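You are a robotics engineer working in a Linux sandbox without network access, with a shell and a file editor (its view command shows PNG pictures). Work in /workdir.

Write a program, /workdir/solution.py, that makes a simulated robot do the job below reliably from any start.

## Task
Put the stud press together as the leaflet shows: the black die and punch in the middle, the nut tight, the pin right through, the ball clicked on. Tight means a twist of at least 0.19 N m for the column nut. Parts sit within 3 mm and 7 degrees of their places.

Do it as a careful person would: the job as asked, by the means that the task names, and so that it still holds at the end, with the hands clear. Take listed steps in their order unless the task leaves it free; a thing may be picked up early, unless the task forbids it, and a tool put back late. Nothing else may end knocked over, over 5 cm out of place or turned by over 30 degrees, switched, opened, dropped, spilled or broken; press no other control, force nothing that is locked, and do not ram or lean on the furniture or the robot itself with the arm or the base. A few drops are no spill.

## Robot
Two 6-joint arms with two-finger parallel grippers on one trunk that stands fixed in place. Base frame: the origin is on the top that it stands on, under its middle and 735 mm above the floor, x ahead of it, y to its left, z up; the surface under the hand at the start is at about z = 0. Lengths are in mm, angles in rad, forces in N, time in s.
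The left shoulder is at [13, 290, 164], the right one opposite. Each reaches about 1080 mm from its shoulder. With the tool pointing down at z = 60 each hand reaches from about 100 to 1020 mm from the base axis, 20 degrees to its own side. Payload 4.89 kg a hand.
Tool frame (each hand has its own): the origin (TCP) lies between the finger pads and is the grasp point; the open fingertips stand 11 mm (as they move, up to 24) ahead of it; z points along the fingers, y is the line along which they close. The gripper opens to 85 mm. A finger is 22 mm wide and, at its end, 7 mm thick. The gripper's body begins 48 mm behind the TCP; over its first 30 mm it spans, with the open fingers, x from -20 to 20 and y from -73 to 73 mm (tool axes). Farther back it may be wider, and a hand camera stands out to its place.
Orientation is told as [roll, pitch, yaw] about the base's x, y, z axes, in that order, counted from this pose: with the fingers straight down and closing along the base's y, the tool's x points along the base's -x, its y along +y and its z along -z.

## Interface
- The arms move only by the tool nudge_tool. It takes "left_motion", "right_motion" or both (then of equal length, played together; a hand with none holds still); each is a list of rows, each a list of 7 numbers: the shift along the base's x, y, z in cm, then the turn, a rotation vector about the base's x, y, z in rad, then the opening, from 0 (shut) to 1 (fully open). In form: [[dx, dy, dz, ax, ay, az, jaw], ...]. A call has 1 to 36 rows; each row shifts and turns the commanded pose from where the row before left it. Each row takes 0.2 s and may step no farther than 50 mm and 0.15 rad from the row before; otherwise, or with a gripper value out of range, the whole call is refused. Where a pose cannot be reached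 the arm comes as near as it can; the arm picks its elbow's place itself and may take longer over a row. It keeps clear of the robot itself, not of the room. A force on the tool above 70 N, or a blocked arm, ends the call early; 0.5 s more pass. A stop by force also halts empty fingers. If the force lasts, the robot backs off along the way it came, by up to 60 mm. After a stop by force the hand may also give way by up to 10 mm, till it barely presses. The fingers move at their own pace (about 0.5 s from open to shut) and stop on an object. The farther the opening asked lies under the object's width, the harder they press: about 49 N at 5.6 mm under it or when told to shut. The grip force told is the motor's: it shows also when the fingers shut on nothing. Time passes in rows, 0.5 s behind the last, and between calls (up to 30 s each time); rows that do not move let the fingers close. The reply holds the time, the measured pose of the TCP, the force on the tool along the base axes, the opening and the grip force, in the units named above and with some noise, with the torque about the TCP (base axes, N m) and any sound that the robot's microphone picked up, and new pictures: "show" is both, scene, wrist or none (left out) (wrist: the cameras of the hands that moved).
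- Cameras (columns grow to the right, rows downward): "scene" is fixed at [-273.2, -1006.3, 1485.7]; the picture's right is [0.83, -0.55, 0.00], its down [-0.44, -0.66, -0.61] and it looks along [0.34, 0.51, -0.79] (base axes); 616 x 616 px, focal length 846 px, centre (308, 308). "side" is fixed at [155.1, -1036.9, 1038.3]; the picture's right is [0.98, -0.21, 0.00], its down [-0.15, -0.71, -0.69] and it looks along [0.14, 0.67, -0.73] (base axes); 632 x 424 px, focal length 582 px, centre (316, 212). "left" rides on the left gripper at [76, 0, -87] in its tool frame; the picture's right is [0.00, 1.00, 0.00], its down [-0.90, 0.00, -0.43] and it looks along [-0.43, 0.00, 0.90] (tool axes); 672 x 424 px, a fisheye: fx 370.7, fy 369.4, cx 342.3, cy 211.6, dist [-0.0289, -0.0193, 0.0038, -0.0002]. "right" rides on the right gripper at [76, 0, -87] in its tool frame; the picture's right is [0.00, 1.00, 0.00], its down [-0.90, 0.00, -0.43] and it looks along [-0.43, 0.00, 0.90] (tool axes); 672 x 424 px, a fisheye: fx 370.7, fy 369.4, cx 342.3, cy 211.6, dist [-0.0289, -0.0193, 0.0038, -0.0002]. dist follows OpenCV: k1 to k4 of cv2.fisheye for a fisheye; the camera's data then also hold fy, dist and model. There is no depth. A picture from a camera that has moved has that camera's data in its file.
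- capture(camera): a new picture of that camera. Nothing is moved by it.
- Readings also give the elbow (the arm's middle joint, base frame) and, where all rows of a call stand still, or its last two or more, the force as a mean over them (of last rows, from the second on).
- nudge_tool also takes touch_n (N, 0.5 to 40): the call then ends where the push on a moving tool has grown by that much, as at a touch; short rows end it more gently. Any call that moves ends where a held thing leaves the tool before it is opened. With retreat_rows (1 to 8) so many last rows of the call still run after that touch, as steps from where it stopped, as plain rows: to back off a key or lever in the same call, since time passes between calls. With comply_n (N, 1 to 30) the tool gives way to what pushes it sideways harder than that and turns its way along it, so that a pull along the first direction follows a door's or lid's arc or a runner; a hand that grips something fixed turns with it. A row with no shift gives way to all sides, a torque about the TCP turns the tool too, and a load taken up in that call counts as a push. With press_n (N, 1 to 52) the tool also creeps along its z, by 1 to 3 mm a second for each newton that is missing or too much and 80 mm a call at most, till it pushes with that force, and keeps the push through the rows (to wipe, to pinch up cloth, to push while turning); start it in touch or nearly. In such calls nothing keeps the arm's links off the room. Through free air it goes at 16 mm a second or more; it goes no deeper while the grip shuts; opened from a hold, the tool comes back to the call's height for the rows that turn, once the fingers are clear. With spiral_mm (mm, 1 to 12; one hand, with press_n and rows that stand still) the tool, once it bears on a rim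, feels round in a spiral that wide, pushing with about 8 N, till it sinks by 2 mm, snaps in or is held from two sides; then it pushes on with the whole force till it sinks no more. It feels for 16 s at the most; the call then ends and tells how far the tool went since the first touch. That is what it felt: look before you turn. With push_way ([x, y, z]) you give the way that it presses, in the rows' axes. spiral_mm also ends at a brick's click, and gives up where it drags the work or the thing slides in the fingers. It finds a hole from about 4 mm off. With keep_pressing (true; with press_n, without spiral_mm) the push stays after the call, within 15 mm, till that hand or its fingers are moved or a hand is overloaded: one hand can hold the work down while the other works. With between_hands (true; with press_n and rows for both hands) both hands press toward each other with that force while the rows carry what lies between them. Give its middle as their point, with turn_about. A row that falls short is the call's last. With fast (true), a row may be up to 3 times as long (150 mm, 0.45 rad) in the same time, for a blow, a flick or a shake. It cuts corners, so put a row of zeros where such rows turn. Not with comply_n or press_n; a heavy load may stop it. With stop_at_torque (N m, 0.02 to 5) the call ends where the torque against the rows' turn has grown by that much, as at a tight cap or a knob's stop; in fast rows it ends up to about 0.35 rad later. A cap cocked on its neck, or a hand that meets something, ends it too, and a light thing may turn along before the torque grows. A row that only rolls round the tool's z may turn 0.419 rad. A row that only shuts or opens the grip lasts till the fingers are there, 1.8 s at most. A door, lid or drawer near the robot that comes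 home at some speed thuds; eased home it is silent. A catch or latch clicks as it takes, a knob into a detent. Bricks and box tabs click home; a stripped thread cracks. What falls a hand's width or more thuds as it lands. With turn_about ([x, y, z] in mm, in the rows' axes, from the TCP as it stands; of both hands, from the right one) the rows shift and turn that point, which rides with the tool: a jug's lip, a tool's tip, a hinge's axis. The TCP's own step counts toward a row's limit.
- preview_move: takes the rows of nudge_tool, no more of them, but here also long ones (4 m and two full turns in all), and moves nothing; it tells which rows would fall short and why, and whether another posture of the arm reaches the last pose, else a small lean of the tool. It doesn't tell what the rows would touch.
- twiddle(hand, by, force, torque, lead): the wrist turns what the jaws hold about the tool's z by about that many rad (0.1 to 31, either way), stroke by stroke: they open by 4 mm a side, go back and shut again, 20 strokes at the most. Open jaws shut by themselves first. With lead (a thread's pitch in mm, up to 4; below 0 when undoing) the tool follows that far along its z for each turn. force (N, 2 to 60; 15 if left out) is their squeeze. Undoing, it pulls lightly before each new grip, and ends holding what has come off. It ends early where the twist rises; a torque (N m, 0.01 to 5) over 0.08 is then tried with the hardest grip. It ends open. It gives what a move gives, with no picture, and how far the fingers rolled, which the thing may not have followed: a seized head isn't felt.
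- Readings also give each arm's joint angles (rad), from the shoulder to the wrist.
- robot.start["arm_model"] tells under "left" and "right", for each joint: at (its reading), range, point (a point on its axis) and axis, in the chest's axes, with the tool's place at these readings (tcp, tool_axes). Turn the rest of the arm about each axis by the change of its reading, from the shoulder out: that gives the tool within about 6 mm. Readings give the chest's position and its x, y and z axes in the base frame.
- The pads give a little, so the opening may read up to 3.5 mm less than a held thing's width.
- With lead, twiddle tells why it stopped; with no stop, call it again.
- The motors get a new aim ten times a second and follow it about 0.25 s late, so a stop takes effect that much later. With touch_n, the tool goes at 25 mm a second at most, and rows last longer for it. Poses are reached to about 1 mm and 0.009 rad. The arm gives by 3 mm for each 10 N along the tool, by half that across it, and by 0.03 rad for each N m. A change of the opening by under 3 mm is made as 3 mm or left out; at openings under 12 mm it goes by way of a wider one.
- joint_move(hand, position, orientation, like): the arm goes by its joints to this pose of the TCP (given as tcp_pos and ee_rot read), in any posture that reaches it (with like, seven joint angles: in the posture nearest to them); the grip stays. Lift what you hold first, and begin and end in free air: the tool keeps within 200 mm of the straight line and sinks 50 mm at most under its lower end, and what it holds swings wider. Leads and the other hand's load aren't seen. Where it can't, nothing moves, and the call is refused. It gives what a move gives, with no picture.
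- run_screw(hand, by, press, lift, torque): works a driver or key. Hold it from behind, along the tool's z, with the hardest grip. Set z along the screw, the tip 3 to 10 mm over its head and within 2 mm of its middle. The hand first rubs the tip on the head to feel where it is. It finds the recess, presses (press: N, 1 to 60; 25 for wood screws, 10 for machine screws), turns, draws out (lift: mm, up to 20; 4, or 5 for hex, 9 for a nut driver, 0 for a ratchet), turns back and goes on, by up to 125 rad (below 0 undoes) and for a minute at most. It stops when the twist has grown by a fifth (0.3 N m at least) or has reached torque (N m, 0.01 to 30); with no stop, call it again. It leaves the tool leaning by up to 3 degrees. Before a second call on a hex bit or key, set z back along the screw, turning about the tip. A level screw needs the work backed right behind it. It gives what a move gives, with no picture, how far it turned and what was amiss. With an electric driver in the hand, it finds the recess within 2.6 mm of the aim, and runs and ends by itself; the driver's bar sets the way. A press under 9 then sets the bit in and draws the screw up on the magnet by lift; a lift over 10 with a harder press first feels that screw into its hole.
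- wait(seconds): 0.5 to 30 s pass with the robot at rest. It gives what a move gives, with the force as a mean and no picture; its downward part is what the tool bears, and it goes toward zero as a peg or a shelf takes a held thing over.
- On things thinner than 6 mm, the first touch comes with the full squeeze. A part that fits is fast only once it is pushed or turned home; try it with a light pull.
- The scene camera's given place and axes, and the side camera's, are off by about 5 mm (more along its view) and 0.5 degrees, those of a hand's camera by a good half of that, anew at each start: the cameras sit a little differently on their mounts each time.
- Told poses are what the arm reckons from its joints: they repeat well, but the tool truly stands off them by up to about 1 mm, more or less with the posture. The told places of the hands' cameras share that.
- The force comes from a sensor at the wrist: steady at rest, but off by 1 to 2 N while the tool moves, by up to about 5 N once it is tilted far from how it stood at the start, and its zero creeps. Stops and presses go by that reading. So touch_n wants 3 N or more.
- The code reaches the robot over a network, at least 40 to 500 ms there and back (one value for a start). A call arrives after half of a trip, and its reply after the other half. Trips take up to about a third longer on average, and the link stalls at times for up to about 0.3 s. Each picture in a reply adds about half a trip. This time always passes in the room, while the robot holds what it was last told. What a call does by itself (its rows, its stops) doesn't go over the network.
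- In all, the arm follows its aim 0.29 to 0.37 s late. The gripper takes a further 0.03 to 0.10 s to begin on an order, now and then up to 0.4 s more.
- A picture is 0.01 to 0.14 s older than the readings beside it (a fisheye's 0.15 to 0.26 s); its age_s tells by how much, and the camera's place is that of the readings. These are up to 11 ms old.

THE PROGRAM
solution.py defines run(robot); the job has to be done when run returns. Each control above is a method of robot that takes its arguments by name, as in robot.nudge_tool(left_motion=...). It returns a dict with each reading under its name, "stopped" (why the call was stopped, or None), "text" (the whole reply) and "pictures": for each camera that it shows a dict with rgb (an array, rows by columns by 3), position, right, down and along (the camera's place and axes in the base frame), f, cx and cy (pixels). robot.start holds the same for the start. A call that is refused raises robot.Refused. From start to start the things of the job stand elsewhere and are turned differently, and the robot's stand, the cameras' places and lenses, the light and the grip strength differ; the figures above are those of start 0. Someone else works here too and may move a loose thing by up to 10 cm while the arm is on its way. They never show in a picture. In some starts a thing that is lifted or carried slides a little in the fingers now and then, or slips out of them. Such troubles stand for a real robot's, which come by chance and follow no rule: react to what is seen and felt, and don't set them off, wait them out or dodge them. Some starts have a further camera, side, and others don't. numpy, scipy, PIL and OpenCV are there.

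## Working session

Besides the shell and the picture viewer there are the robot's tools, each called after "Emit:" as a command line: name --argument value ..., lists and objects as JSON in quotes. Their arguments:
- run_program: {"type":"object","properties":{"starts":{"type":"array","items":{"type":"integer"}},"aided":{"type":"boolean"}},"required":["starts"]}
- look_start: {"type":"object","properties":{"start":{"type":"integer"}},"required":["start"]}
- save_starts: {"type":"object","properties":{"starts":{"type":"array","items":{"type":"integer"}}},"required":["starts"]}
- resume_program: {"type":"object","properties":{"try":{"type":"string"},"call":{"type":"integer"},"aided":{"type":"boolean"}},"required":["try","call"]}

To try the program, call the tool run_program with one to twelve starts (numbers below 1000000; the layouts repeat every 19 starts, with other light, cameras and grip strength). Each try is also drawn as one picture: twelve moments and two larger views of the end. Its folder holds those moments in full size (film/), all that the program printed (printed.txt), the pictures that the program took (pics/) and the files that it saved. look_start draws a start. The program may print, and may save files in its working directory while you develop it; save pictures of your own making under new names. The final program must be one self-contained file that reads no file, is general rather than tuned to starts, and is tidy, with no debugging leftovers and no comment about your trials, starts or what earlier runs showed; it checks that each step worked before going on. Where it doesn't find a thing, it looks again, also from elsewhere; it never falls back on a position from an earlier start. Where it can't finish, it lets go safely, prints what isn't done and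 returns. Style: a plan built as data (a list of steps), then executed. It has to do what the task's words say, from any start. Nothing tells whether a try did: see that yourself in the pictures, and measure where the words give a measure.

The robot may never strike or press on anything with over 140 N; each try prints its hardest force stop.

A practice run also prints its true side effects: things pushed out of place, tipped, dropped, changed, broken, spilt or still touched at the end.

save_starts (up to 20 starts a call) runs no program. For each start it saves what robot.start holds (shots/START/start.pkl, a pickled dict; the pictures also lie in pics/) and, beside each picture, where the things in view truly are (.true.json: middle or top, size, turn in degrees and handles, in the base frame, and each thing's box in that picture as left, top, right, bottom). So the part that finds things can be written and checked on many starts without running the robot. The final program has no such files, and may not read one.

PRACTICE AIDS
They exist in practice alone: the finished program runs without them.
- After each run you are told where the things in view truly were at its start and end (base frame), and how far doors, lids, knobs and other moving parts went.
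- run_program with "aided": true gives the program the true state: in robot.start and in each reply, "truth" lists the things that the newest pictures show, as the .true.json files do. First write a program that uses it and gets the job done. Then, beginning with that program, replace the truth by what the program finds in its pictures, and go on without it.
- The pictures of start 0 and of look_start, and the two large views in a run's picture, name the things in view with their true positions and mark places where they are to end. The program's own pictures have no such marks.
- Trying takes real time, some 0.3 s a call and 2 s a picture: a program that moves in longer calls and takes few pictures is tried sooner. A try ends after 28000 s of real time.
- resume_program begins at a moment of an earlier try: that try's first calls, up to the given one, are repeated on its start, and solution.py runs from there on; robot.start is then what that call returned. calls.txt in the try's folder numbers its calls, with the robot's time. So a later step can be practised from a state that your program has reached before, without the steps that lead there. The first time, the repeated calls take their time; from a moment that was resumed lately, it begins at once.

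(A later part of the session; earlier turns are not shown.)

```bash
cd /workdir && cat src/i_actions.py
```

```text
# ---------------------------------------------------------------- handling the parts

def close_on(arm, part, grip):
    arm.move(opening=0, rest=3)
    if abs(arm.width - grip.width) > 3.5:
        arm.move(opening=max(arm.width, grip.width) + SPREAD, rest=2)
        arm.move(backed(arm.aim, STANDOFF), step=15)
        raise Setback(f"the fingers did not close on the {part.kind.name} as they should")


def reach_in(arm, tool, part):
    """Run the open hand straight in to the pose; it backs out if it meets something on the way."""
    standoff = arm.aim
    arm.move(backed(tool, 20), step=15)
    if arm.move(tool, step=3, touch_n=5, rest=1):
        if (tool - arm.tool)[:3, 3] @ tool[:3, 2] > 3:
            arm.move(backed(arm.aim, 20), standoff, step=15)
            part.shunned += ((arm, tool, part.setbacks),)
            raise Setback(f"the hand met something on its way to the {part.kind.name}")
        arm.move(backed(arm.aim, 1), step=3)


def approach(cell, arm, part, tool, then):
    """Travel to this pose for the part's sake and give the view from there."""
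    try:
        cell.travel(arm, tool, then, show=True)
    except Setback:
        part.shunned += ((arm, tool, part.setbacks),)
        raise
    return cell.view(arm)


def pick_up(cell, part, arm, grip, tool):
    kind, others = part.kind, cell.things(part)
    arm.move(opening=grip.width + SPREAD)
    views = [approach(cell, arm, part, backed(tool, STANDOFF), [tool, shifted(tool, Z * LIFT)])]
    seen = fit(kind.shape, part.pose, views, others, (1.5, 1.5, 0.3, 0.005, 0.005, 0.02 * (not kind.round)), (6, 4, 3, 2, 1.5))
    if likeness(kind, seen, views, others) < 0.3:
        raise Setback(f"the {kind.name} is no longer where it was")
    reach_in(arm, seen @ inverse(part.pose) @ tool, part)
    close_on(arm, part, grip)
    arm.load, part.grip = part, grip
    if arm.move(shifted(arm.aim, Z * LIFT), step=5, touch_n=22):
        let_go(arm)
        raise Setback(f"the {kind.name} is stuck")


def let_go(arm):
    """Open the fingers and draw the hand back."""
    width, part = arm.load.grip.width, arm.unload()
    arm.move(opening=width + SPREAD, rest=2)
    arm.move(backed(arm.aim, STANDOFF), step=15, show=True)
    return part


def put_down(cell, arm):
    """Set the held part down on a free spot of the board."""
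    part, things = arm.load, cell.things()
    below = max(fingertip(part.grip.width), apply(part.grip.hold, part.kind.shape.skin)[:, 2].max())
    spots = apply(cell.bench, list(itertools.product(range(-90, 150, 20), range(-370, 371, 20), [BOARD_TOP + 20])))
    room = things[things.centre[:, 0, 2] > BOARD_TOP].distance(spots)
    for k in np.argsort(norm(spots - arm.aim[:3, 3]) / 12 - np.minimum(room, 70 + part.kind.shape.radius))[:150]:
        tool = pose(spots[k] + Z * below, tool_rotation(-Z, heading(spots[k] - arm.root)))
        if cell.stance(arm, tool, things) and cell.clearance(arm, tool, things) > 18 and cell.route(arm, tool, things):
            cell.travel(arm, tool)
            arm.move(shifted(tool, -Z * 35), step=2, touch_n=4)
            break
    let_go(arm).lost = True


def fetch(cell, part, step):
    """Pick the part up for this step and give the arm; where it is hemmed in, first move its nearest neighbour away."""
    for pick in itertools.takewhile(bool, (choose_pick(cell, part, step) for _ in range(10))):
        with suppress(Blocked):
            pick_up(cell, part, *pick)
            return pick[0]
    loose = [other for other in cell.parts if not (other is part or other.fitted or other.lost)]
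    for other in sorted(loose, key=lambda other: gap(part.kind.shape, part.pose, other.bulk, 80)):
        if gap(part.kind.shape, part.pose, other.bulk, 80) < 80 and examine(cell, other) and (picks := plain_picks(cell, other)):
            pick_up(cell, other, *picks[0])
            put_down(cell, picks[0][0])
            examine(cell, other)
            break
    raise Setback(f"there was no room to take the {part.kind.name}")


def hand_over(cell, giver, step):
    part, taker = giver.load, cell.other(giver)
    plan = plan_handover(cell, giver, part, part.grip, step)[1]
    if plan is None:
        put_down(cell, giver)
        raise Setback(f"the {part.kind.name} cannot be fitted as it is held")
    grip, offsets = plan
    taker.move(opening=grip.width + SPREAD)
    offset = cell.meet(giver, offsets, STANDOFF)
    held = giver.tool @ part.grip.hold
    seen = fit(part.kind.shape, held, [cell.view(taker)], cell.things(), (1, 1, 1, 0.003, 0.003, 0.003), (6, 4, 3, 2, 1.5))
    reach_in(taker, seen @ inverse(held) @ giver.tool @ offset, part)
    close_on(taker, part, grip)
    let_go(giver)
    taker.load, part.grip = part, grip
    giver.move(backed(giver.aim, STANDOFF), step=15)
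    return taker


def inspect_ball(cell, arm):
    """Show the held ball to the other camera until that has seen its hole squarely; False if it never does."""
    part, other = arm.load, cell.other(arm)
    own = cell.view(arm)
    measure_hold(cell, arm, own)
    centre, hand = apply(part.grip.hold, Z * KNOB_FLAT), hand_bulk(part.grip.width)
    views, expected = [own.moved(inverse(arm.tool))], -part.grip.hold[:3, 2]
    other.move(opening=OPEN)
    for _ in range(5):
        hole = -part.grip.hold[:3, 2]
        ways = [way for way in sphere(150) if way @ hole > 0.86 and np.isinf(hand.hit(centre + 16 * way, way[None], -3)[0])]
        offsets = [pose(centre, turn_onto(Z, way)) @ looking(Z * 165, np.zeros(3), yaw) for way in ways for yaw in steps(np.pi, 0.8)]
        offsets = [offset for offset in offsets if hand_gap(OPEN, offset, hand) > 15]
        if not offsets:
            break
        cell.meet(arm, offsets)
        views.append(cell.view(other).moved(inverse(arm.tool)))
        other.move(backed(other.aim, 60))
        hole, found = hole_in_ball(views, part.grip.hold, hand[:0], expected)
        part.grip = replace(part.grip, hold=with_hole(part.grip.hold, hole))
        if found and angle_between(hole, views[-1].eye - centre) < 0.8:
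            return True
    return False


def make_ready(cell, arm, step):
    """Pass the part from hand to hand until one can fit it; gives that arm."""
    for _ in range(3):
        if (step.kind is not KNOB or inspect_ball(cell, arm)) and plan_fit(cell, arm, arm.load, arm.load.grip, step)[0] < np.inf:
            return arm
        arm = hand_over(cell, arm, step)
    raise Setback(f"neither hand gets a grip with which it can fit the {step.kind.name}")


def line_up(cell, arm, step):
    """Hover before the seat and look at both; gives the tool's goal and how far short of its seat that leaves the part."""
    part, support = arm.load, step.support(cell)
    for _ in range(5):
        cost, plan = plan_fit(cell, arm, part, part.grip, step)
        if cost == np.inf:
            break
        tool, short = plan
        placing = tool @ part.grip.hold
        hover = shifted(tool, -step.way_in(cell) * (step.entry + HOVER - short))
        try:
            view = approach(cell, arm, part, hover, [tool, backed(tool, STANDOFF)])
        except Blocked:
            continue
        measure_hold(cell, arm, view)
        change = drift(cell, cell.past_loads(view), support)
        goal, moved = change @ placing @ inverse(part.grip.hold), change @ support.pose
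        support.pose = pose([*moved[:2, 3], support.pose[2, 3]], turn(Z * heading(moved[:3, 0])))
        if norm((goal - tool)[:3, 3]) < 6 and angle_between(goal[:3, 2], tool[:3, 2]) < 0.1:
            return goal, short
    raise Setback(f"the {part.kind.name}, as it sits in the fingers, cannot be brought before its seat")


def fit_in(cell, arm, step):
    """Guide the held part into its seat, feeling round for the way in where it catches."""
    if step.through:
        line_up(cell, arm, step)
        insist_on(cell, [step.through], cell.past_loads(cell.view(arm)))
    goal, short = line_up(cell, arm, step)
    way, hover, depth = step.way_in(cell), arm.aim, step.entry - short
    near_enough = np.clip(0.4 * depth, 2.5, 6)

    def left():
        return (goal - arm.tool)[:3, 3] @ way

    for hand in cell.arms:
        hand.heard.clear()
    arm.trim(shifted(goal, -way * (depth + 4)), way)
    arm.move(shifted(goal, way * (3 if short == step.rest else 0)), step=2, rest=1, touch_n=step.touch)
    for press, width, least in ((10, 4, step.snug), (12, 4, near_enough), (16, 5, near_enough), (22, 6, near_enough)):
        if left() > least and norm(cross((goal - arm.tool)[:3, 3], way)) < 5.5:
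            arm.move(rest=3, press_n=press, spiral_mm=width, push_way=way.tolist())
    if left() > near_enough:
        arm.move(shifted(arm.aim, -way * (depth + 4 - left())), step=4, touch_n=25)
        arm.move(hover, step=10)
        raise Setback(f"the {step.kind.name} does not go into its seat")


def is_seated(cell, part, step, views):
    """Whether the views show the part in its seat, or resting on the way into it."""
    part.pose = step.home(cell, step.rest)
    views = [view.moved(inverse(drift(cell, view, step.support(cell)))) for view in views]
    others, finds = cell.things(part), []
    for short in np.linspace(0, step.rest, 1 + int(step.rest / 3)):
        placing = fit(part.kind.shape, step.home(cell, short), views, others, (1, 1, 1.5, 0.02, 0.02, 0.02), (7, 5, 3, 2, 1.5))
        if part.kind.apart(placing, step.home(cell, short)) < max(2.8, 0.05 * part.kind.shape.radius):
            finds.append((likeness(part.kind, placing, views, others), short))
    score, short = max(finds, default=(0, step.rest))
    part.pose = step.home(cell, short)
    return score > step.sure


def second_look(cell, part):
    views = []
    for _ in range(2):
        views.append(cell.look_closely(part.middle, 0.8 * part.kind.shape.radius, views, cell.things(part)))
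    return views


def is_in_place(cell, part, step, view):
    """Whether the part is seated, as this view shows it or else on a second look."""
    return is_seated(cell, part, step, [view]) or is_seated(cell, part, step, second_look(cell, part))


def look_over(cell, steps, view=None):
    """Those of these earlier steps whose parts are no longer in their seats."""
    parts = {step: next(part for part in cell.parts if part.fitted is step) for step in steps}
    view = view or cell.look_closely(np.mean([part.middle for part in parts.values()], 0), 40, [], cell.things(*parts.values()))
    return [step for step, part in parts.items() if not is_in_place(cell, part, step, view)]


def insist_on(cell, steps, view=None):
    """Have those of these earlier steps done again whose parts have left their seats."""
    if undone := look_over(cell, steps, view):
        for part in cell.parts:
            part.fitted = None if part.fitted in undone else part.fitted
        raise Undone(*undone)


def come_over(cell, part, support, opening, height, yaw=None):
    """Bring a hand straight over the part's axis; gives the arm and its pose with the fingertips at that height of the part."""
    place, things = apply(part.pose, Z * (height + fingertip(opening))), cell.things()
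    for arm in sorted(cell.arms, key=lambda arm: norm(arm.aim[:3, 3] - place)):
        for angle in heading(place - arm.root) + np.array([0, -0.5, 0.5, -1, 1]) if yaw is None else [yaw]:
            tool = pose(place, tool_rotation(-Z, angle))
            if cell.stance(arm, tool, things) and cell.stance(arm, backed(tool, STANDOFF), things):
                arm.move(opening=opening)
                cell.travel(arm, backed(tool, STANDOFF), then=[tool], show=True)
                return arm, drift(cell, cell.view(arm), support) @ tool
    raise Setback(f"no hand can get over the {part.kind.name}")


def screw_down(cell, part, step):
    arm, tool = come_over(cell, part, step.support(cell), 40, 6)
    reach_in(arm, tool, part)
    tight, height = False, np.inf
    while not tight and tool[2, 3] - step.rest - 4 < arm.tool[2, 3] < height - 1:
        height = arm.tool[2, 3]
        tight = arm.screw(NUT_TORQUE, THREAD_PITCH)
    arm.unwind(STANDOFF)
    arm.move(backed(tool, STANDOFF), show=True)
    if not (tight and is_in_place(cell, part, replace(step, rest=0.0), cell.view(arm))):
        raise Setback("the nut is not down tight")


def click_on(cell, part, step):
    if cell.has_heard("snap"):
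        return
    arm, tool = come_over(cell, part, step.support(cell), 0, KNOB_FLAT + KNOB_RADIUS)
    arm.move(backed(tool, 6), step=15)
    if arm.move(backed(tool, -8), step=2, touch_n=4):
        for press in (40, 52):
            if not cell.has_heard("snap"):
                arm.move(rest=15, press_n=press)
    with suppress(Setback):  # the arm springs back as the load comes off, and may end a little beside its aim
        arm.move(backed(tool, STANDOFF), step=15)
    if not cell.has_heard("snap"):
        raise Setback("the ball has not clicked on")


def centre_lever(cell, part, step):
    """Pinch the ball from both sides where it should stand, as the lever has play in its fork."""
    lever, opening = step.support(cell), 55
    lever.pose = lever.fitted.home(cell)
    part.pose = step.home(cell)
    arm, tool = come_over(cell, part, lever.fitted.support(cell), opening, KNOB_FLAT - 4, heading(lever.pose[:3, 0]))
    reach_in(arm, tool, part)
    arm.move(opening=2 * KNOB_RADIUS - 2, rest=4)
    arm.move(opening=opening, rest=2)
    arm.move(backed(tool, STANDOFF), step=15, show=True)
    if not is_in_place(cell, lever, lever.fitted, cell.view(arm)):
        raise Setback("the lever stands askew")
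```

```bash
cd /workdir && cat src/f_cell.py src/g_scene.py
```

```text
# ---------------------------------------------------------------- moving about

UNKNOWN = Bulk.of([box((150, 900), (-900, 900), (-50, 200))])  # what is kept clear of until the bench is found
LOOSE_PARTS = Bulk.of([box((-200, 380), (-540, 600), (0, 100))])  # and until the parts are found
MEETING_PLACES = np.array(list(itertools.product((340, 440), (0, -170, 170), (170, 250, 340))), float)


@dataclass(eq=False)
class Part:
    kind: Kind
    pose: np.ndarray  # where it was last known to be
    grip: "Grip" = None  # while it is in the fingers
    lost: bool = False
    fitted: object = None  # the step that has put it in its place; True for the base
    setbacks: int = 0
    shunned: tuple = ()  # (arm, tool, setbacks so far) for each failure to get to the part or to its seat

    @property
    def middle(self):
        return apply(self.pose, self.kind.shape.centre)

    @property
    def bulk(self):
        return self.kind.shape.bulk.at(self.pose)


def ball_bulk(spheres):
    count = len(spheres)
    return Bulk(spheres[:, None, :3], np.tile(np.eye(3), (count, 1, 1)), np.tile(spheres[:, None, 3:], 3),
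                np.zeros((count, 1, 3), bool))


def hand_bulk(opening):
    ends, rest = gripper(round(min(opening, OPEN)))
    return ends.bulk + rest.bulk


def hand_gap(opening, tool, obstacles, enough=30.0):
    return min(gap(shape, tool, obstacles, enough) for shape in gripper(round(opening)))


def looking(eye, target, yaw):
    """The tool's pose in which its camera stands at `eye` and has `target` a little clear of the fingers."""
    rotation = tool_rotation(unit(target - eye), yaw) @ turn(Y * 0.32)
    return pose(eye - rotation @ CAMERA_MOUNT[:3, 3], rotation)


def waypoints(arm, start, goal):
    """Poses that a way between these two may lead through: over each of them, nearer to the shoulder and farther out."""
    halfway = arm.leg(start, goal, 60)
    for tool in (start, goal, halfway[len(halfway) // 2]):
        outward = unit((tool[:3, 3] - arm.root) * [1, 1, 0])
        for lift, out in itertools.product((0, 50, 100, 160, 230, 310), (0, 80, 200, -90)):
            if (lift or out) and tool[2, 3] + lift < 480:
                yield shifted(tool, lift * Z + out * outward)


class Cell:
    """The two arms, and what is known of the things around them."""

    def __init__(self, robot):
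        self.robot, self.arms = robot, [Arm(robot, name) for name in HANDS]
        self.bench, self.parts, self.surveyed = None, [], False
        self.leaflet = leaflet_bulk(LEAFLET_PLAY)  # in the bench frame

    def other(self, arm):
        return self.arms[arm is self.arms[0]]

    def has_heard(self, sound):
        return any(sound in heard for arm in self.arms for heard in arm.heard)

    def arms_for(self, point):
        """The arms, the one that is better placed for this point first."""
        return sorted(self.arms, key=lambda arm: abs(norm((point - arm.root)[:2]) - 300))

    def things(self, *but):
        """All that is known to stand about, other than the robot and the parts named."""
        if self.bench is None:
            return CAMERA_POLE
        standing = [part.bulk for part in self.parts if not (part.grip or part.lost or part in but)]
        return sum(standing, (BOARD.bulk + HOLDERS + ROOM + self.leaflet).at(self.bench) + CAMERA_POLE)

    def obstacles(self):
        if self.surveyed:
            return self.things()
        return self.things() + (UNKNOWN if self.bench is None else LOOSE_PARTS.at(self.bench))

    @staticmethod
    def body(arm):
        """The arm as it stands, with its hand."""
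        return ball_bulk(arm.posture(arm.tool).links) + hand_bulk(arm.width).at(arm.tool)

    def stance(self, arm, tool, obstacles, spare=0.08):
        """The arm's posture at this pose if its links are clear of the obstacles and of each other."""
        posture = arm.posture(tool, spare)
        if posture is None:
            return None
        pairs = ((posture.hand, posture.trunk, 36), (posture.wrist, posture.trunk, 29), (posture.hand, posture.forearm[:-2], 5),
                 (posture.spheres, self.other(arm).column, 36))
        if any(sphere_gap(some, others) < least + 100 * spare for some, others, least in pairs):
            return None
        links = posture.links[9:]  # from above the shoulder on
        return posture if (obstacles.distance(links[:, :3]) - links[:, 3]).min() > 9 + 100 * spare else None

    @staticmethod
    def clearance(arm, tool, obstacles):
        """How near the hand and its load come to the obstacles."""
        if arm.load:
            return min(hand_gap(arm.load.grip.width, tool, obstacles), gap(arm.load.kind.shape, tool @ arm.load.grip.hold, obstacles))
        return hand_gap(arm.opening, tool, obstacles)

    def route(self, arm, goal, obstacles):
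        """A short clear way to the goal, as (waypoints, postures on the way); None if there is none."""
        ends = arm.aim, goal
        tightest = [self.clearance(arm, end, obstacles) - 1.5 for end in ends]
        first_spare = next((spare for spare in (0.03, -0.02, -0.1, -0.2, -0.4) if self.stance(arm, arm.aim, obstacles, spare + 0.02)), -0.8)
        low_down = LOOSE_PARTS.at(np.eye(4) if self.bench is None else self.bench)

        def posture_at(tool):
            away = [norm((tool - end)[:2, 3]) + 60 * norm((tool - end)[:3, :3].ravel()) for end in ends]
            margin = min(18, *(room + 0.25 * distance for room, distance in zip(tightest, away)))
            posture = self.stance(arm, tool, obstacles, min(0.03, first_spare + 0.0003 * away[0]))
            if posture and self.clearance(arm, tool, obstacles) >= margin:
                return posture if min(away) < 80 or self.clearance(arm, tool, low_down) > 0 else None
            return None

        @lru_cache(maxsize=None)
        def postures_on(first, last):
            tools = arm.leg(nodes[first], nodes[last], 20)[::-1]
            postures = list(itertools.takewhile(bool, (posture_at(tools[k]) for k in sorted(range(len(tools)), key=lambda k: k % 4))))
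            if not postures:
                lengths[:, last] = np.inf
            if len(postures) < len(tools):
                lengths[first, last] = np.inf
            return postures

        nodes = [*ends, *waypoints(arm, *ends)]
        marks = np.array([[*node[:3, 3], *(250 * node[:3, 2]), 250 * arm.yaw_of(node)] for node in nodes])
        lengths = norm(marks[:, None] - marks) + 40
        for _ in range(400):
            previous, path = dijkstra(lengths, indices=0, return_predecessors=True)[1], [1]
            while path[0] > 0:
                path.insert(0, previous[path[0]])
            if path[0] < 0:
                break
            legs = list(zip(path, path[1:]))
            if all(postures_on(*leg) and lengths[leg] < np.inf for leg in legs):
                return [nodes[k] for k in path[1:]], [posture for leg in legs for posture in postures_on(*leg)]
        return None

    def park(self, arm, spheres):
        """Move this arm to a resting place that is clear of the spheres."""
        obstacles = self.obstacles() + self.body(self.other(arm))
        for swing, reach in ((0.3, 400), (0.15, 400), (0, 380), (0.6, 380), (1.0, 380), (1.6, 380), (2.2, 380)):
            if self.bench is None and swing > 0:
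                continue
            rotation = turn(Z * swing * arm.side)
            place = pose(arm.root + rotation @ [reach, arm.offset, 190], rotation @ DOWN)
            posture = self.stance(arm, place, obstacles)
            if posture and sphere_gap(posture.spheres, spheres) > 45 and (found := self.route(arm, place, obstacles)):
                arm.move(*found[0])
                return
        raise Blocked(f"the {arm.name} arm is in the way")

    def travel(self, arm, goal, then=(), show=False):
        """Go to the goal by a clear way; the other arm also makes room for the poses that are to follow."""
        found, other = self.route(arm, goal, self.obstacles()), self.other(arm)
        if found is None:
            raise Blocked(f"no clear way for the {arm.name} arm")
        spheres = np.concatenate([posture.spheres for posture in found[1] + [arm.posture(tool) for tool in then]])
        if sphere_gap(other.posture(other.aim).spheres, spheres) < 45:
            self.park(other, spheres)
        arm.move(*found[0], show=show)

    def meetings(self, arm, offsets):
        """Yields poses for this arm, each with the one of the `offsets` from it that the other hand can then take."""
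        other, things, offsets = self.other(arm), self.things(), np.array(offsets[::1 + 2 * (len(offsets) // 30)])
        rotations = np.array([tool_rotation(way, yaw) for way in sphere(110) if way[2] < 0.2 for yaw in steps(np.pi, np.pi / 6)])
        ways = rotations[:, None, :, 2], np.einsum("aij,bj->abi", rotations, offsets[:, :3, 2])
        costs = sum(np.arccos(-way[..., 2].clip(-1, 1)) ** 2 + 0.8 * hand.side * way[..., 1] + 9 * (way[..., 2] > 0.2)
                    for hand, way in zip((arm, other), ways))
        totals = costs.min(1)[:, None] + MEETING_PLACES[:, 2] / 300 + abs(MEETING_PLACES[:, 1]) / 1000

        def leaves_room(posture, approach):
            partner = self.stance(other, approach, things)
            return partner and min(sphere_gap(partner.links, posture.spheres), sphere_gap(partner.hand, posture.links),
                                   self.clearance(other, approach, things)) > 25

        for rotation, place in zip(*np.unravel_index(np.argsort(totals, axis=None)[:4000], totals.shape)):
            tool = pose(MEETING_PLACES[place], rotations[rotation])
            posture = self.stance(arm, tool, things)
            if posture and all(self.stance(arm, place, things) and self.clearance(arm, place, things) > 25
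                               for place in (tool, backed(tool, 50), backed(tool, 100))):
                for offset in offsets[np.argsort(costs[rotation])]:
                    sight = (tool @ offset @ CAMERA_MOUNT - tool)[:3, 3]
                    hidden = things.hit(apply(tool, [Z * 15]), unit([sight]), -20)[0] < norm(sight)
                    if not hidden and leaves_room(posture, tool @ offset) and leaves_room(posture, backed(tool @ offset, 110)):
                        yield tool, offset
                        break

    def meet(self, arm, offsets, standoff=0.0):
        """Bring the other hand to one of the `offsets` from this one, less the standoff, and take a picture."""
        other = self.other(arm)
        for tool, offset in itertools.islice(self.meetings(arm, offsets), 0, 50, 4):
            if self.route(arm, tool, self.things()):
                self.travel(arm, tool)
                obstacles = self.things() + self.body(arm) + arm.load.kind.shape.bulk.at(tool @ arm.load.grip.hold)
                if found := self.route(other, backed(tool @ offset, 110), obstacles):
                    other.move(*found[0], backed(tool @ offset, standoff), show=True)
                    return offset
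        raise Setback("the hands find no place to meet")

    def view(self, arm):
        screen = self.body(self.other(arm)) + ball_bulk(arm.posture(arm.tool).trunk) + hand_bulk(arm.width).at(arm.tool)
        if self.bench is not None:
            screen += (ROOM[1:] + self.leaflet if self.surveyed else ROOM[1:]).at(self.bench)
        return View(arm.picture(), arm, screen + CAMERA_POLE)

    def past_loads(self, view):
        """The view, for looking at other things than those in the fingers."""
        view.screen = sum((arm.load.kind.shape.bulk.at(arm.tool @ arm.load.grip.hold) for arm in self.arms if arm.load), view.screen)
        return view

    def look(self, arm, target, spots):
        """A view of the target from the first of the spots, given as (eye, yaw), that the hand can get to."""
        obstacles = self.obstacles()
        tools = (looking(eye, target, yaw) for eye, yaw in spots)
        clear = (tool for tool in tools if self.stance(arm, tool, obstacles) and self.clearance(arm, tool, obstacles) > 25)
        for tool in itertools.islice(clear, 5):
            try:
                self.travel(arm, tool, show=True)
                return self.past_loads(self.view(arm))
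            except Setback:
                continue
        return None

    def look_closely(self, target, size, earlier, things, pitch=0.7):
        """A slanting view of the target from near by, from another side than the earlier views."""
        for arm in self.arms_for(target):
            spots, outward = [], heading(target - arm.root)
            for distance, slant, swing in itertools.product((165, 200, 250, 320), (pitch, 0.6 * pitch), steps(2.7, 0.3)):
                sight = turn(Z * (outward + swing)) @ [math.sin(slant), 0, -math.cos(slant)]
                eye = target - (distance + size) * sight
                alike = sum(max(0, 0.85 - angle_between(sight, target - view.eye)) for view in earlier)
                hidden = things.hit(target[None] - 12 * sight, -sight[None], -4)[0] < distance
                cost = distance / 100 + 2 * (pitch - slant) + 0.25 * abs(swing) + 4 * alike + 2 * hidden
                spots.append((cost + 0.15 * abs(outward + swing - arm.yaw_of(arm.aim)), eye, outward + swing))
            if view := self.look(arm, target, [spot[1:] for spot in sorted(spots, key=lambda spot: spot[0])]):
                return view
        raise Setback("no hand can get a close look")
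# ---------------------------------------------------------------- knowing where things are

SURVEY_SPOTS = ((-70, -120, 130), (20, 30, 130), (130, 170, 130), (130, 170, 370), (20, 30, 370), (-70, -120, 370))
SURVEY_DODGES = ((0, 0, 0), (40, 0, 0), (0, 50, 0), (40, 50, 0), (0, 0, -1.2), (0, 0, 1.2), (80, 50, 0), (120, 50, 0))
SURVEY_BOX = ((-280, -545, 0), (370, 590, 100))
SURE = 0.42  # the likeness from which a find is trusted


def find_base(cell):
    """The rough pose of the press's base, from the first two views that show it."""
    views = []
    for arm, (eye_y, target_y) in itertools.product(cell.arms, ((0, 0), (150, 30), (-130, -60), (300, 200))):
        eyes = [np.array([x, eye_y * arm.side, 400.0]) for x in (260, 320)]
        if view := cell.look(arm, np.array([400.0, target_y * arm.side, 0]), [(eye, 0) for eye in eyes]):
            arm.tint = np.median(view.rgb[60:260, 140:540].reshape(-1, 3), 0)
            views = views[-2:] + [view]
        if len(views) > 1:
            volume = Volume(views, (120, -350, 0), np.array([600, 350, 100]), 4, ["green"], CAMERA_POLE)
            guesses = volume.search(BASE_SHAPE, "green", UP, steps(1, 0.05), (10, 12))
            merit, guess = max(guesses, key=lambda guess: guess[0], default=(0, None))
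            if merit > 0.8:
                return fit(BASE_SHAPE, shifted(guess, -Z * guess[2, 3]), views, CAMERA_POLE, (6, 6, 0, 0, 0, 0.05), (10, 7, 5, 3))
    raise Setback("the base of the press is nowhere to be seen")


def get_bearings(cell):
    """Find the bench, and from it each camera's true place and the board's colour in it."""
    base = Part(BASE, find_base(cell), fitted=True)
    cell.parts, cell.bench, placings = [base], base.pose, []
    for arm in cell.arms:
        target, views = apply(cell.bench, (45, 0, 40)), []
        for distance, pitch, swing in ((380, 0.15, 0), (250, 0.55, -1.3), (240, 0.7, 0), (250, 0.55, 1.3)):
            sight = turn(Z * swing * arm.side) @ [math.sin(pitch), 0, -math.cos(pitch)]
            views.append(cell.look(arm, target, [(target - (distance + more) * sight, swing * arm.side) for more in (0, 40, 80)]))
        views = [view for view in views if view]
        if len(views) < 2:
            raise Setback(f"the {arm.name} camera cannot get a view of the press")
        arm.mount, placing, miss = calibrate(views, cell.bench, cell.things(base))
        if miss > 1.5:
            raise Setback(f"the {arm.name} camera's views of the press do not agree")
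        placings.append(placing)
        cell.bench = base.pose = np.mean(placings, 0)
        board = apply(cell.bench, list(itertools.product(range(-130, 180, 15), range(-400, 400, 15), [BOARD_TOP])))
        arm.tint = np.median(np.concatenate([view.sample(view.rgb, view.project(board[view.shows(board, cell.things())]))
                                             for view in views]), 0)


def find_leaflet(cell, views):
    """Narrow the room kept for the leaflet down to where it clearly stands, and screen it off in the views."""
    base, finds = cell.parts[0].bulk, []
    best = sorted(views, key=lambda view: -len(Trace(view, LEAFLET_FACE, cell.bench, base).points))[:6]
    for aside in steps(LEAFLET_PLAY, 12):
        placing = fit(LEAFLET_FACE, cell.bench @ pose(Y * aside), best, base, (8, 8, 0.5, 0.002, 0.005, 0.03), (10, 7, 5, 3, 2))
        finds.append((edge_support(LEAFLET_FACE, placing, best, base), inverse(cell.bench) @ placing))
    support, placing = max(finds, key=lambda find: find[0])
    cell.leaflet = leaflet_bulk(max(abs(other[1, 3] - placing[1, 3]) for merit, other in finds if merit > support - 0.06)).at(placing)
    for view in views:
        view.screen += cell.leaflet.at(cell.bench)


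def survey(cell, kit, height=390, fallen=False):
    """Look over the whole table for those parts of the kit whose places are not known."""
    views = []
    for arm, (eye_x, target_x, y) in itertools.product(cell.arms, SURVEY_SPOTS):
        spots = [(apply(cell.bench, (eye_x + ahead, (y - inward) * arm.side, height)), yaw * arm.side)
                 for ahead, inward, yaw in SURVEY_DODGES]
        views.append(cell.look(arm, apply(cell.bench, (target_x, 1.05 * y * arm.side, 0)), spots))
    views, corners = [view for view in views if view], apply(cell.bench, SURVEY_BOX)
    if not cell.surveyed:
        find_leaflet(cell, views)
    for least, rivals, effort in ((0.52, 1, 1), (0.15, 1 + fallen, 4)):
        missing = list((Counter(kit) - Counter(part.kind for part in cell.parts)).elements())
        if missing:
            finds = identify(missing * rivals, views, *corners, cell.things(), 2.5, fallen, effort=effort)
            cell.parts += [Part(kind, placing) for score, kind, placing in finds if score > least]
    cell.surveyed = True


def settled(kind, placing, others):
    """The pose with the noise taken out of it: level if it nearly is, and resting on what it nearly touches."""
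    for mask in ((0, 0, 1), (1, 1, 0)) if kind.round else np.eye(3):
        up = placing[:3, :3] @ (placing[2, :3] * mask)
        if angle_between(up, Z) * kind.shape.radius < 2:
            placing = turned(placing, turn_onto(up, Z), apply(placing, kind.shape.centre))
    lift = np.arange(-2.5, 2.6, 0.25)
    gaps = np.array([kind.gaps(shifted(placing, Z * height), others).min() for height in lift])
    return shifted(placing, Z * lift[gaps > 0][0]) if gaps[0] < 0 < gaps[-1] else placing


def examine(cell, part):
    """Find the part's pose anew from near by, and those of its neighbours.  Gives the views; none if it is not there."""
    kind, target, views = part.kind, part.middle, []
    top = target[2] + kind.shape.radius + 30
    if part.lost:
        target = target - Z * (cell.things().hit(target[None], -Z[None])[0] - 12)
    for reach, least in ((110 if part.lost else 35, 0.58), (125, 0.52), (125, SURE)):
        for _ in range(1 if views else 2):
            views.append(cell.look_closely(target, 0.8 * kind.shape.radius + 50 * part.lost, views, cell.things(part)))
        for other in cell.parts:
            if not (other is part or other.fitted or other.lost) and other.bulk.distance(target[None])[0] < kind.shape.radius + 90:
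                score, _, placing = refine(other.kind, other.pose, views, cell.things(other))
                other.pose = placing if score > SURE else other.pose
        span, level = (kind.shape.radius + reach) * np.array([1, 1, 0]), target * [1, 1, 0]
        finds = identify([kind], views[-3:], level - span, level + span + Z * max(top, 80), cell.things(part),
                         1.5 if span[0] < 85 else 2, reach > 100 or part.setbacks > 0, [(kind, part.pose)])
        if finds and finds[0][0] > least:
            part.pose, part.lost = settled(kind, finds[0][2], cell.things(part)), False
            return views if norm((part.middle - target)[:2]) < 30 else examine(cell, part)
    return []


def signs_of_hole(view, placing, others, ways):
    """For each direction from the ball's centre: how squarely it is seen, how dark a spot it shows, how flat the outline is."""
    placing = fit(KNOB_SHAPE, placing, [view], others, (1.5, 1.5, 1.5, 0, 0, 0), (7, 5, 3, 2, 1.5))
    centre, first = apply(placing, Z * KNOB_FLAT), unit(cross(ways, [0.6, 0.8, 0]))
    mouths, ring = centre + KNOB_FLAT * ways, circle(8)[:, :1, None] * first + circle(8)[:, 1:2, None] * cross(ways, first)
    facing = ramp((unit(view.eye - mouths) * ways).sum(1), 0.1, 0.5) * view.shows(mouths, others)
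    inside, around = (np.log(view.sample(view.soft, view.project(mouths + radius * ring)).mean(-1) + 6.0) for radius in (2.3, 6.3))
    scale, trace, flatness = view.focal[0] / norm(view.eye - centre), Trace(view, KNOB_SHAPE, placing, others), 0
    if len(trace.points) > 8:
        dents = -trace.match(placing, 3.5 * scale).offsets * trace.outward(placing) / scale
        apart = np.arccos((ways @ unit(apply(placing, trace.points) - centre).T).clip(-1, 1))
        cut = KNOB_RADIUS * (1 - np.cos(np.maximum(math.acos(KNOB_FLAT / KNOB_RADIUS) - apart, 0)))
        flatness = (np.exp(-((dents - cut) / 0.6) ** 2) - np.exp(-(dents / 0.6) ** 2)) @ trace.weights
    return facing, np.maximum(around.min(0) - inside.max(0), 0), flatness


def hole_in_ball(views, placing, others, expected):
    """The direction of the ball's hole and True; or, if no view shows it, its likeliest direction and False."""
    ways = sphere(3000)
    signs = [signs_of_hole(view, placing, others, ways) for view in views]
    merit = sum((facing * darkness) ** 2 for facing, darkness, _ in signs)
    if merit.max() > 0.18:
        near = ways @ ways[merit.argmax()] > 0.95
        return unit(np.maximum(merit - 0.2 * merit.max(), 0) * near @ ways), True
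    odds = np.exp(1.5 * ways @ expected + sum(facing * (20 * darkness - 4 * facing) + flatness for facing, darkness, flatness in signs))
    return ways[::3][(ramp(ways[::3] @ ways.T, 0.5, 1) @ odds).argmax()], False


def with_hole(placing, direction):
    """The ball's pose, turned so that its hole points this way."""
    return turned(placing, turn_onto(-placing[:3, 2], direction), apply(placing, Z * KNOB_FLAT))


def examine_ball(cell, part, views, expected):
    """Go round the lying ball until its hole is seen, or as much of it as can be."""
    others = cell.things(part)
    while True:
        direction, found = hole_in_ball(views, part.pose, others, expected)
        if found or len(views) > 4:
            part.pose = with_hole(part.pose, direction)
            return
        views.append(cell.look_closely(part.middle, 10, views, others, pitch=1.0))


def seek(cell, kind, kit, seat):
    """A loose part of this kind, freshly seen from near by."""
    def awkwardness(part):
        return norm(part.pose[:3, 3] - seat[:3, 3]) > 25, part.setbacks, round(1 - abs(part.pose[2, 2]), 1), cell.parts.index(part)

    for height in (None, 330, 280, 400):
        if height:
            survey(cell, kit, height, fallen=True)
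        for part in sorted((part for part in cell.parts if part.kind is kind and not part.fitted), key=awkwardness):
            underside = -part.pose[:3, 2]
            if views := examine(cell, part):
                if kind is KNOB and norm(part.pose[:3, 3] - seat[:3, 3]) > 25:
                    examine_ball(cell, part, views, underside)
                return part
            cell.parts.remove(part)
    raise Missing(f"the {kind.name} is nowhere to be seen")


def measure_hold(cell, arm, view):
    """Find how the part truly sits in the fingers: about as it was gripped, unless it has clearly slid or swung."""
    part, tool, others = arm.load, arm.tool, cell.things()
    shape, across = part.kind.shape, tool[:3, 1]
    fall = unit(tool[2, 1] * across - Z)

    def trial(slide, swing):
        start = shifted(turned(tool @ part.grip.hold, turn(swing * across), apply(tool, Z * 16)), slide * fall)
        leeway = (0.8, 0.5, 2 if slide else 0.5, 0.003, 0.06 if swing else 0.008, 0.003)
        placing = fit(shape, start, [view], others, leeway, (9, 6, 4, 2.5, 2, 1.5), np.column_stack([cross(across, fall), across, fall]))
        return edge_support(shape, placing, [view], others) - 0.14 * bool(slide) - 0.08 * bool(swing), placing

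    slips = [(slide, 0) for slide in (0, 2, 5, 9, -2, -5)] + [(1, swing) for swing in (-0.3, -0.12, 0.12, 0.3) if part.kind is not KNOB]
    support, placing = max((trial(*slip) for slip in slips), key=lambda find: find[0])
    if support > 0.25:
        part.grip = replace(part.grip, hold=inverse(tool) @ placing)


def drift(cell, view, part):
    """The small move that takes a fitted part from its known pose to where this view shows it."""
    def trial(shift):
        placing = fit(shape, shifted(part.pose, shift), [view], others, (1.5, 1.5, 0.5, 0.001, 0.001, 0.008), (6, 4, 3, 2, 1.5))
        return edge_support(shape, placing, [view], others) - 0.008 * norm(shift), placing

    shape, others = part.kind.shape, cell.things(part)
    return max(map(trial, (0 * Z, *2.5 * circle(4))), key=lambda find: find[0])[1] @ inverse(part.pose)
```

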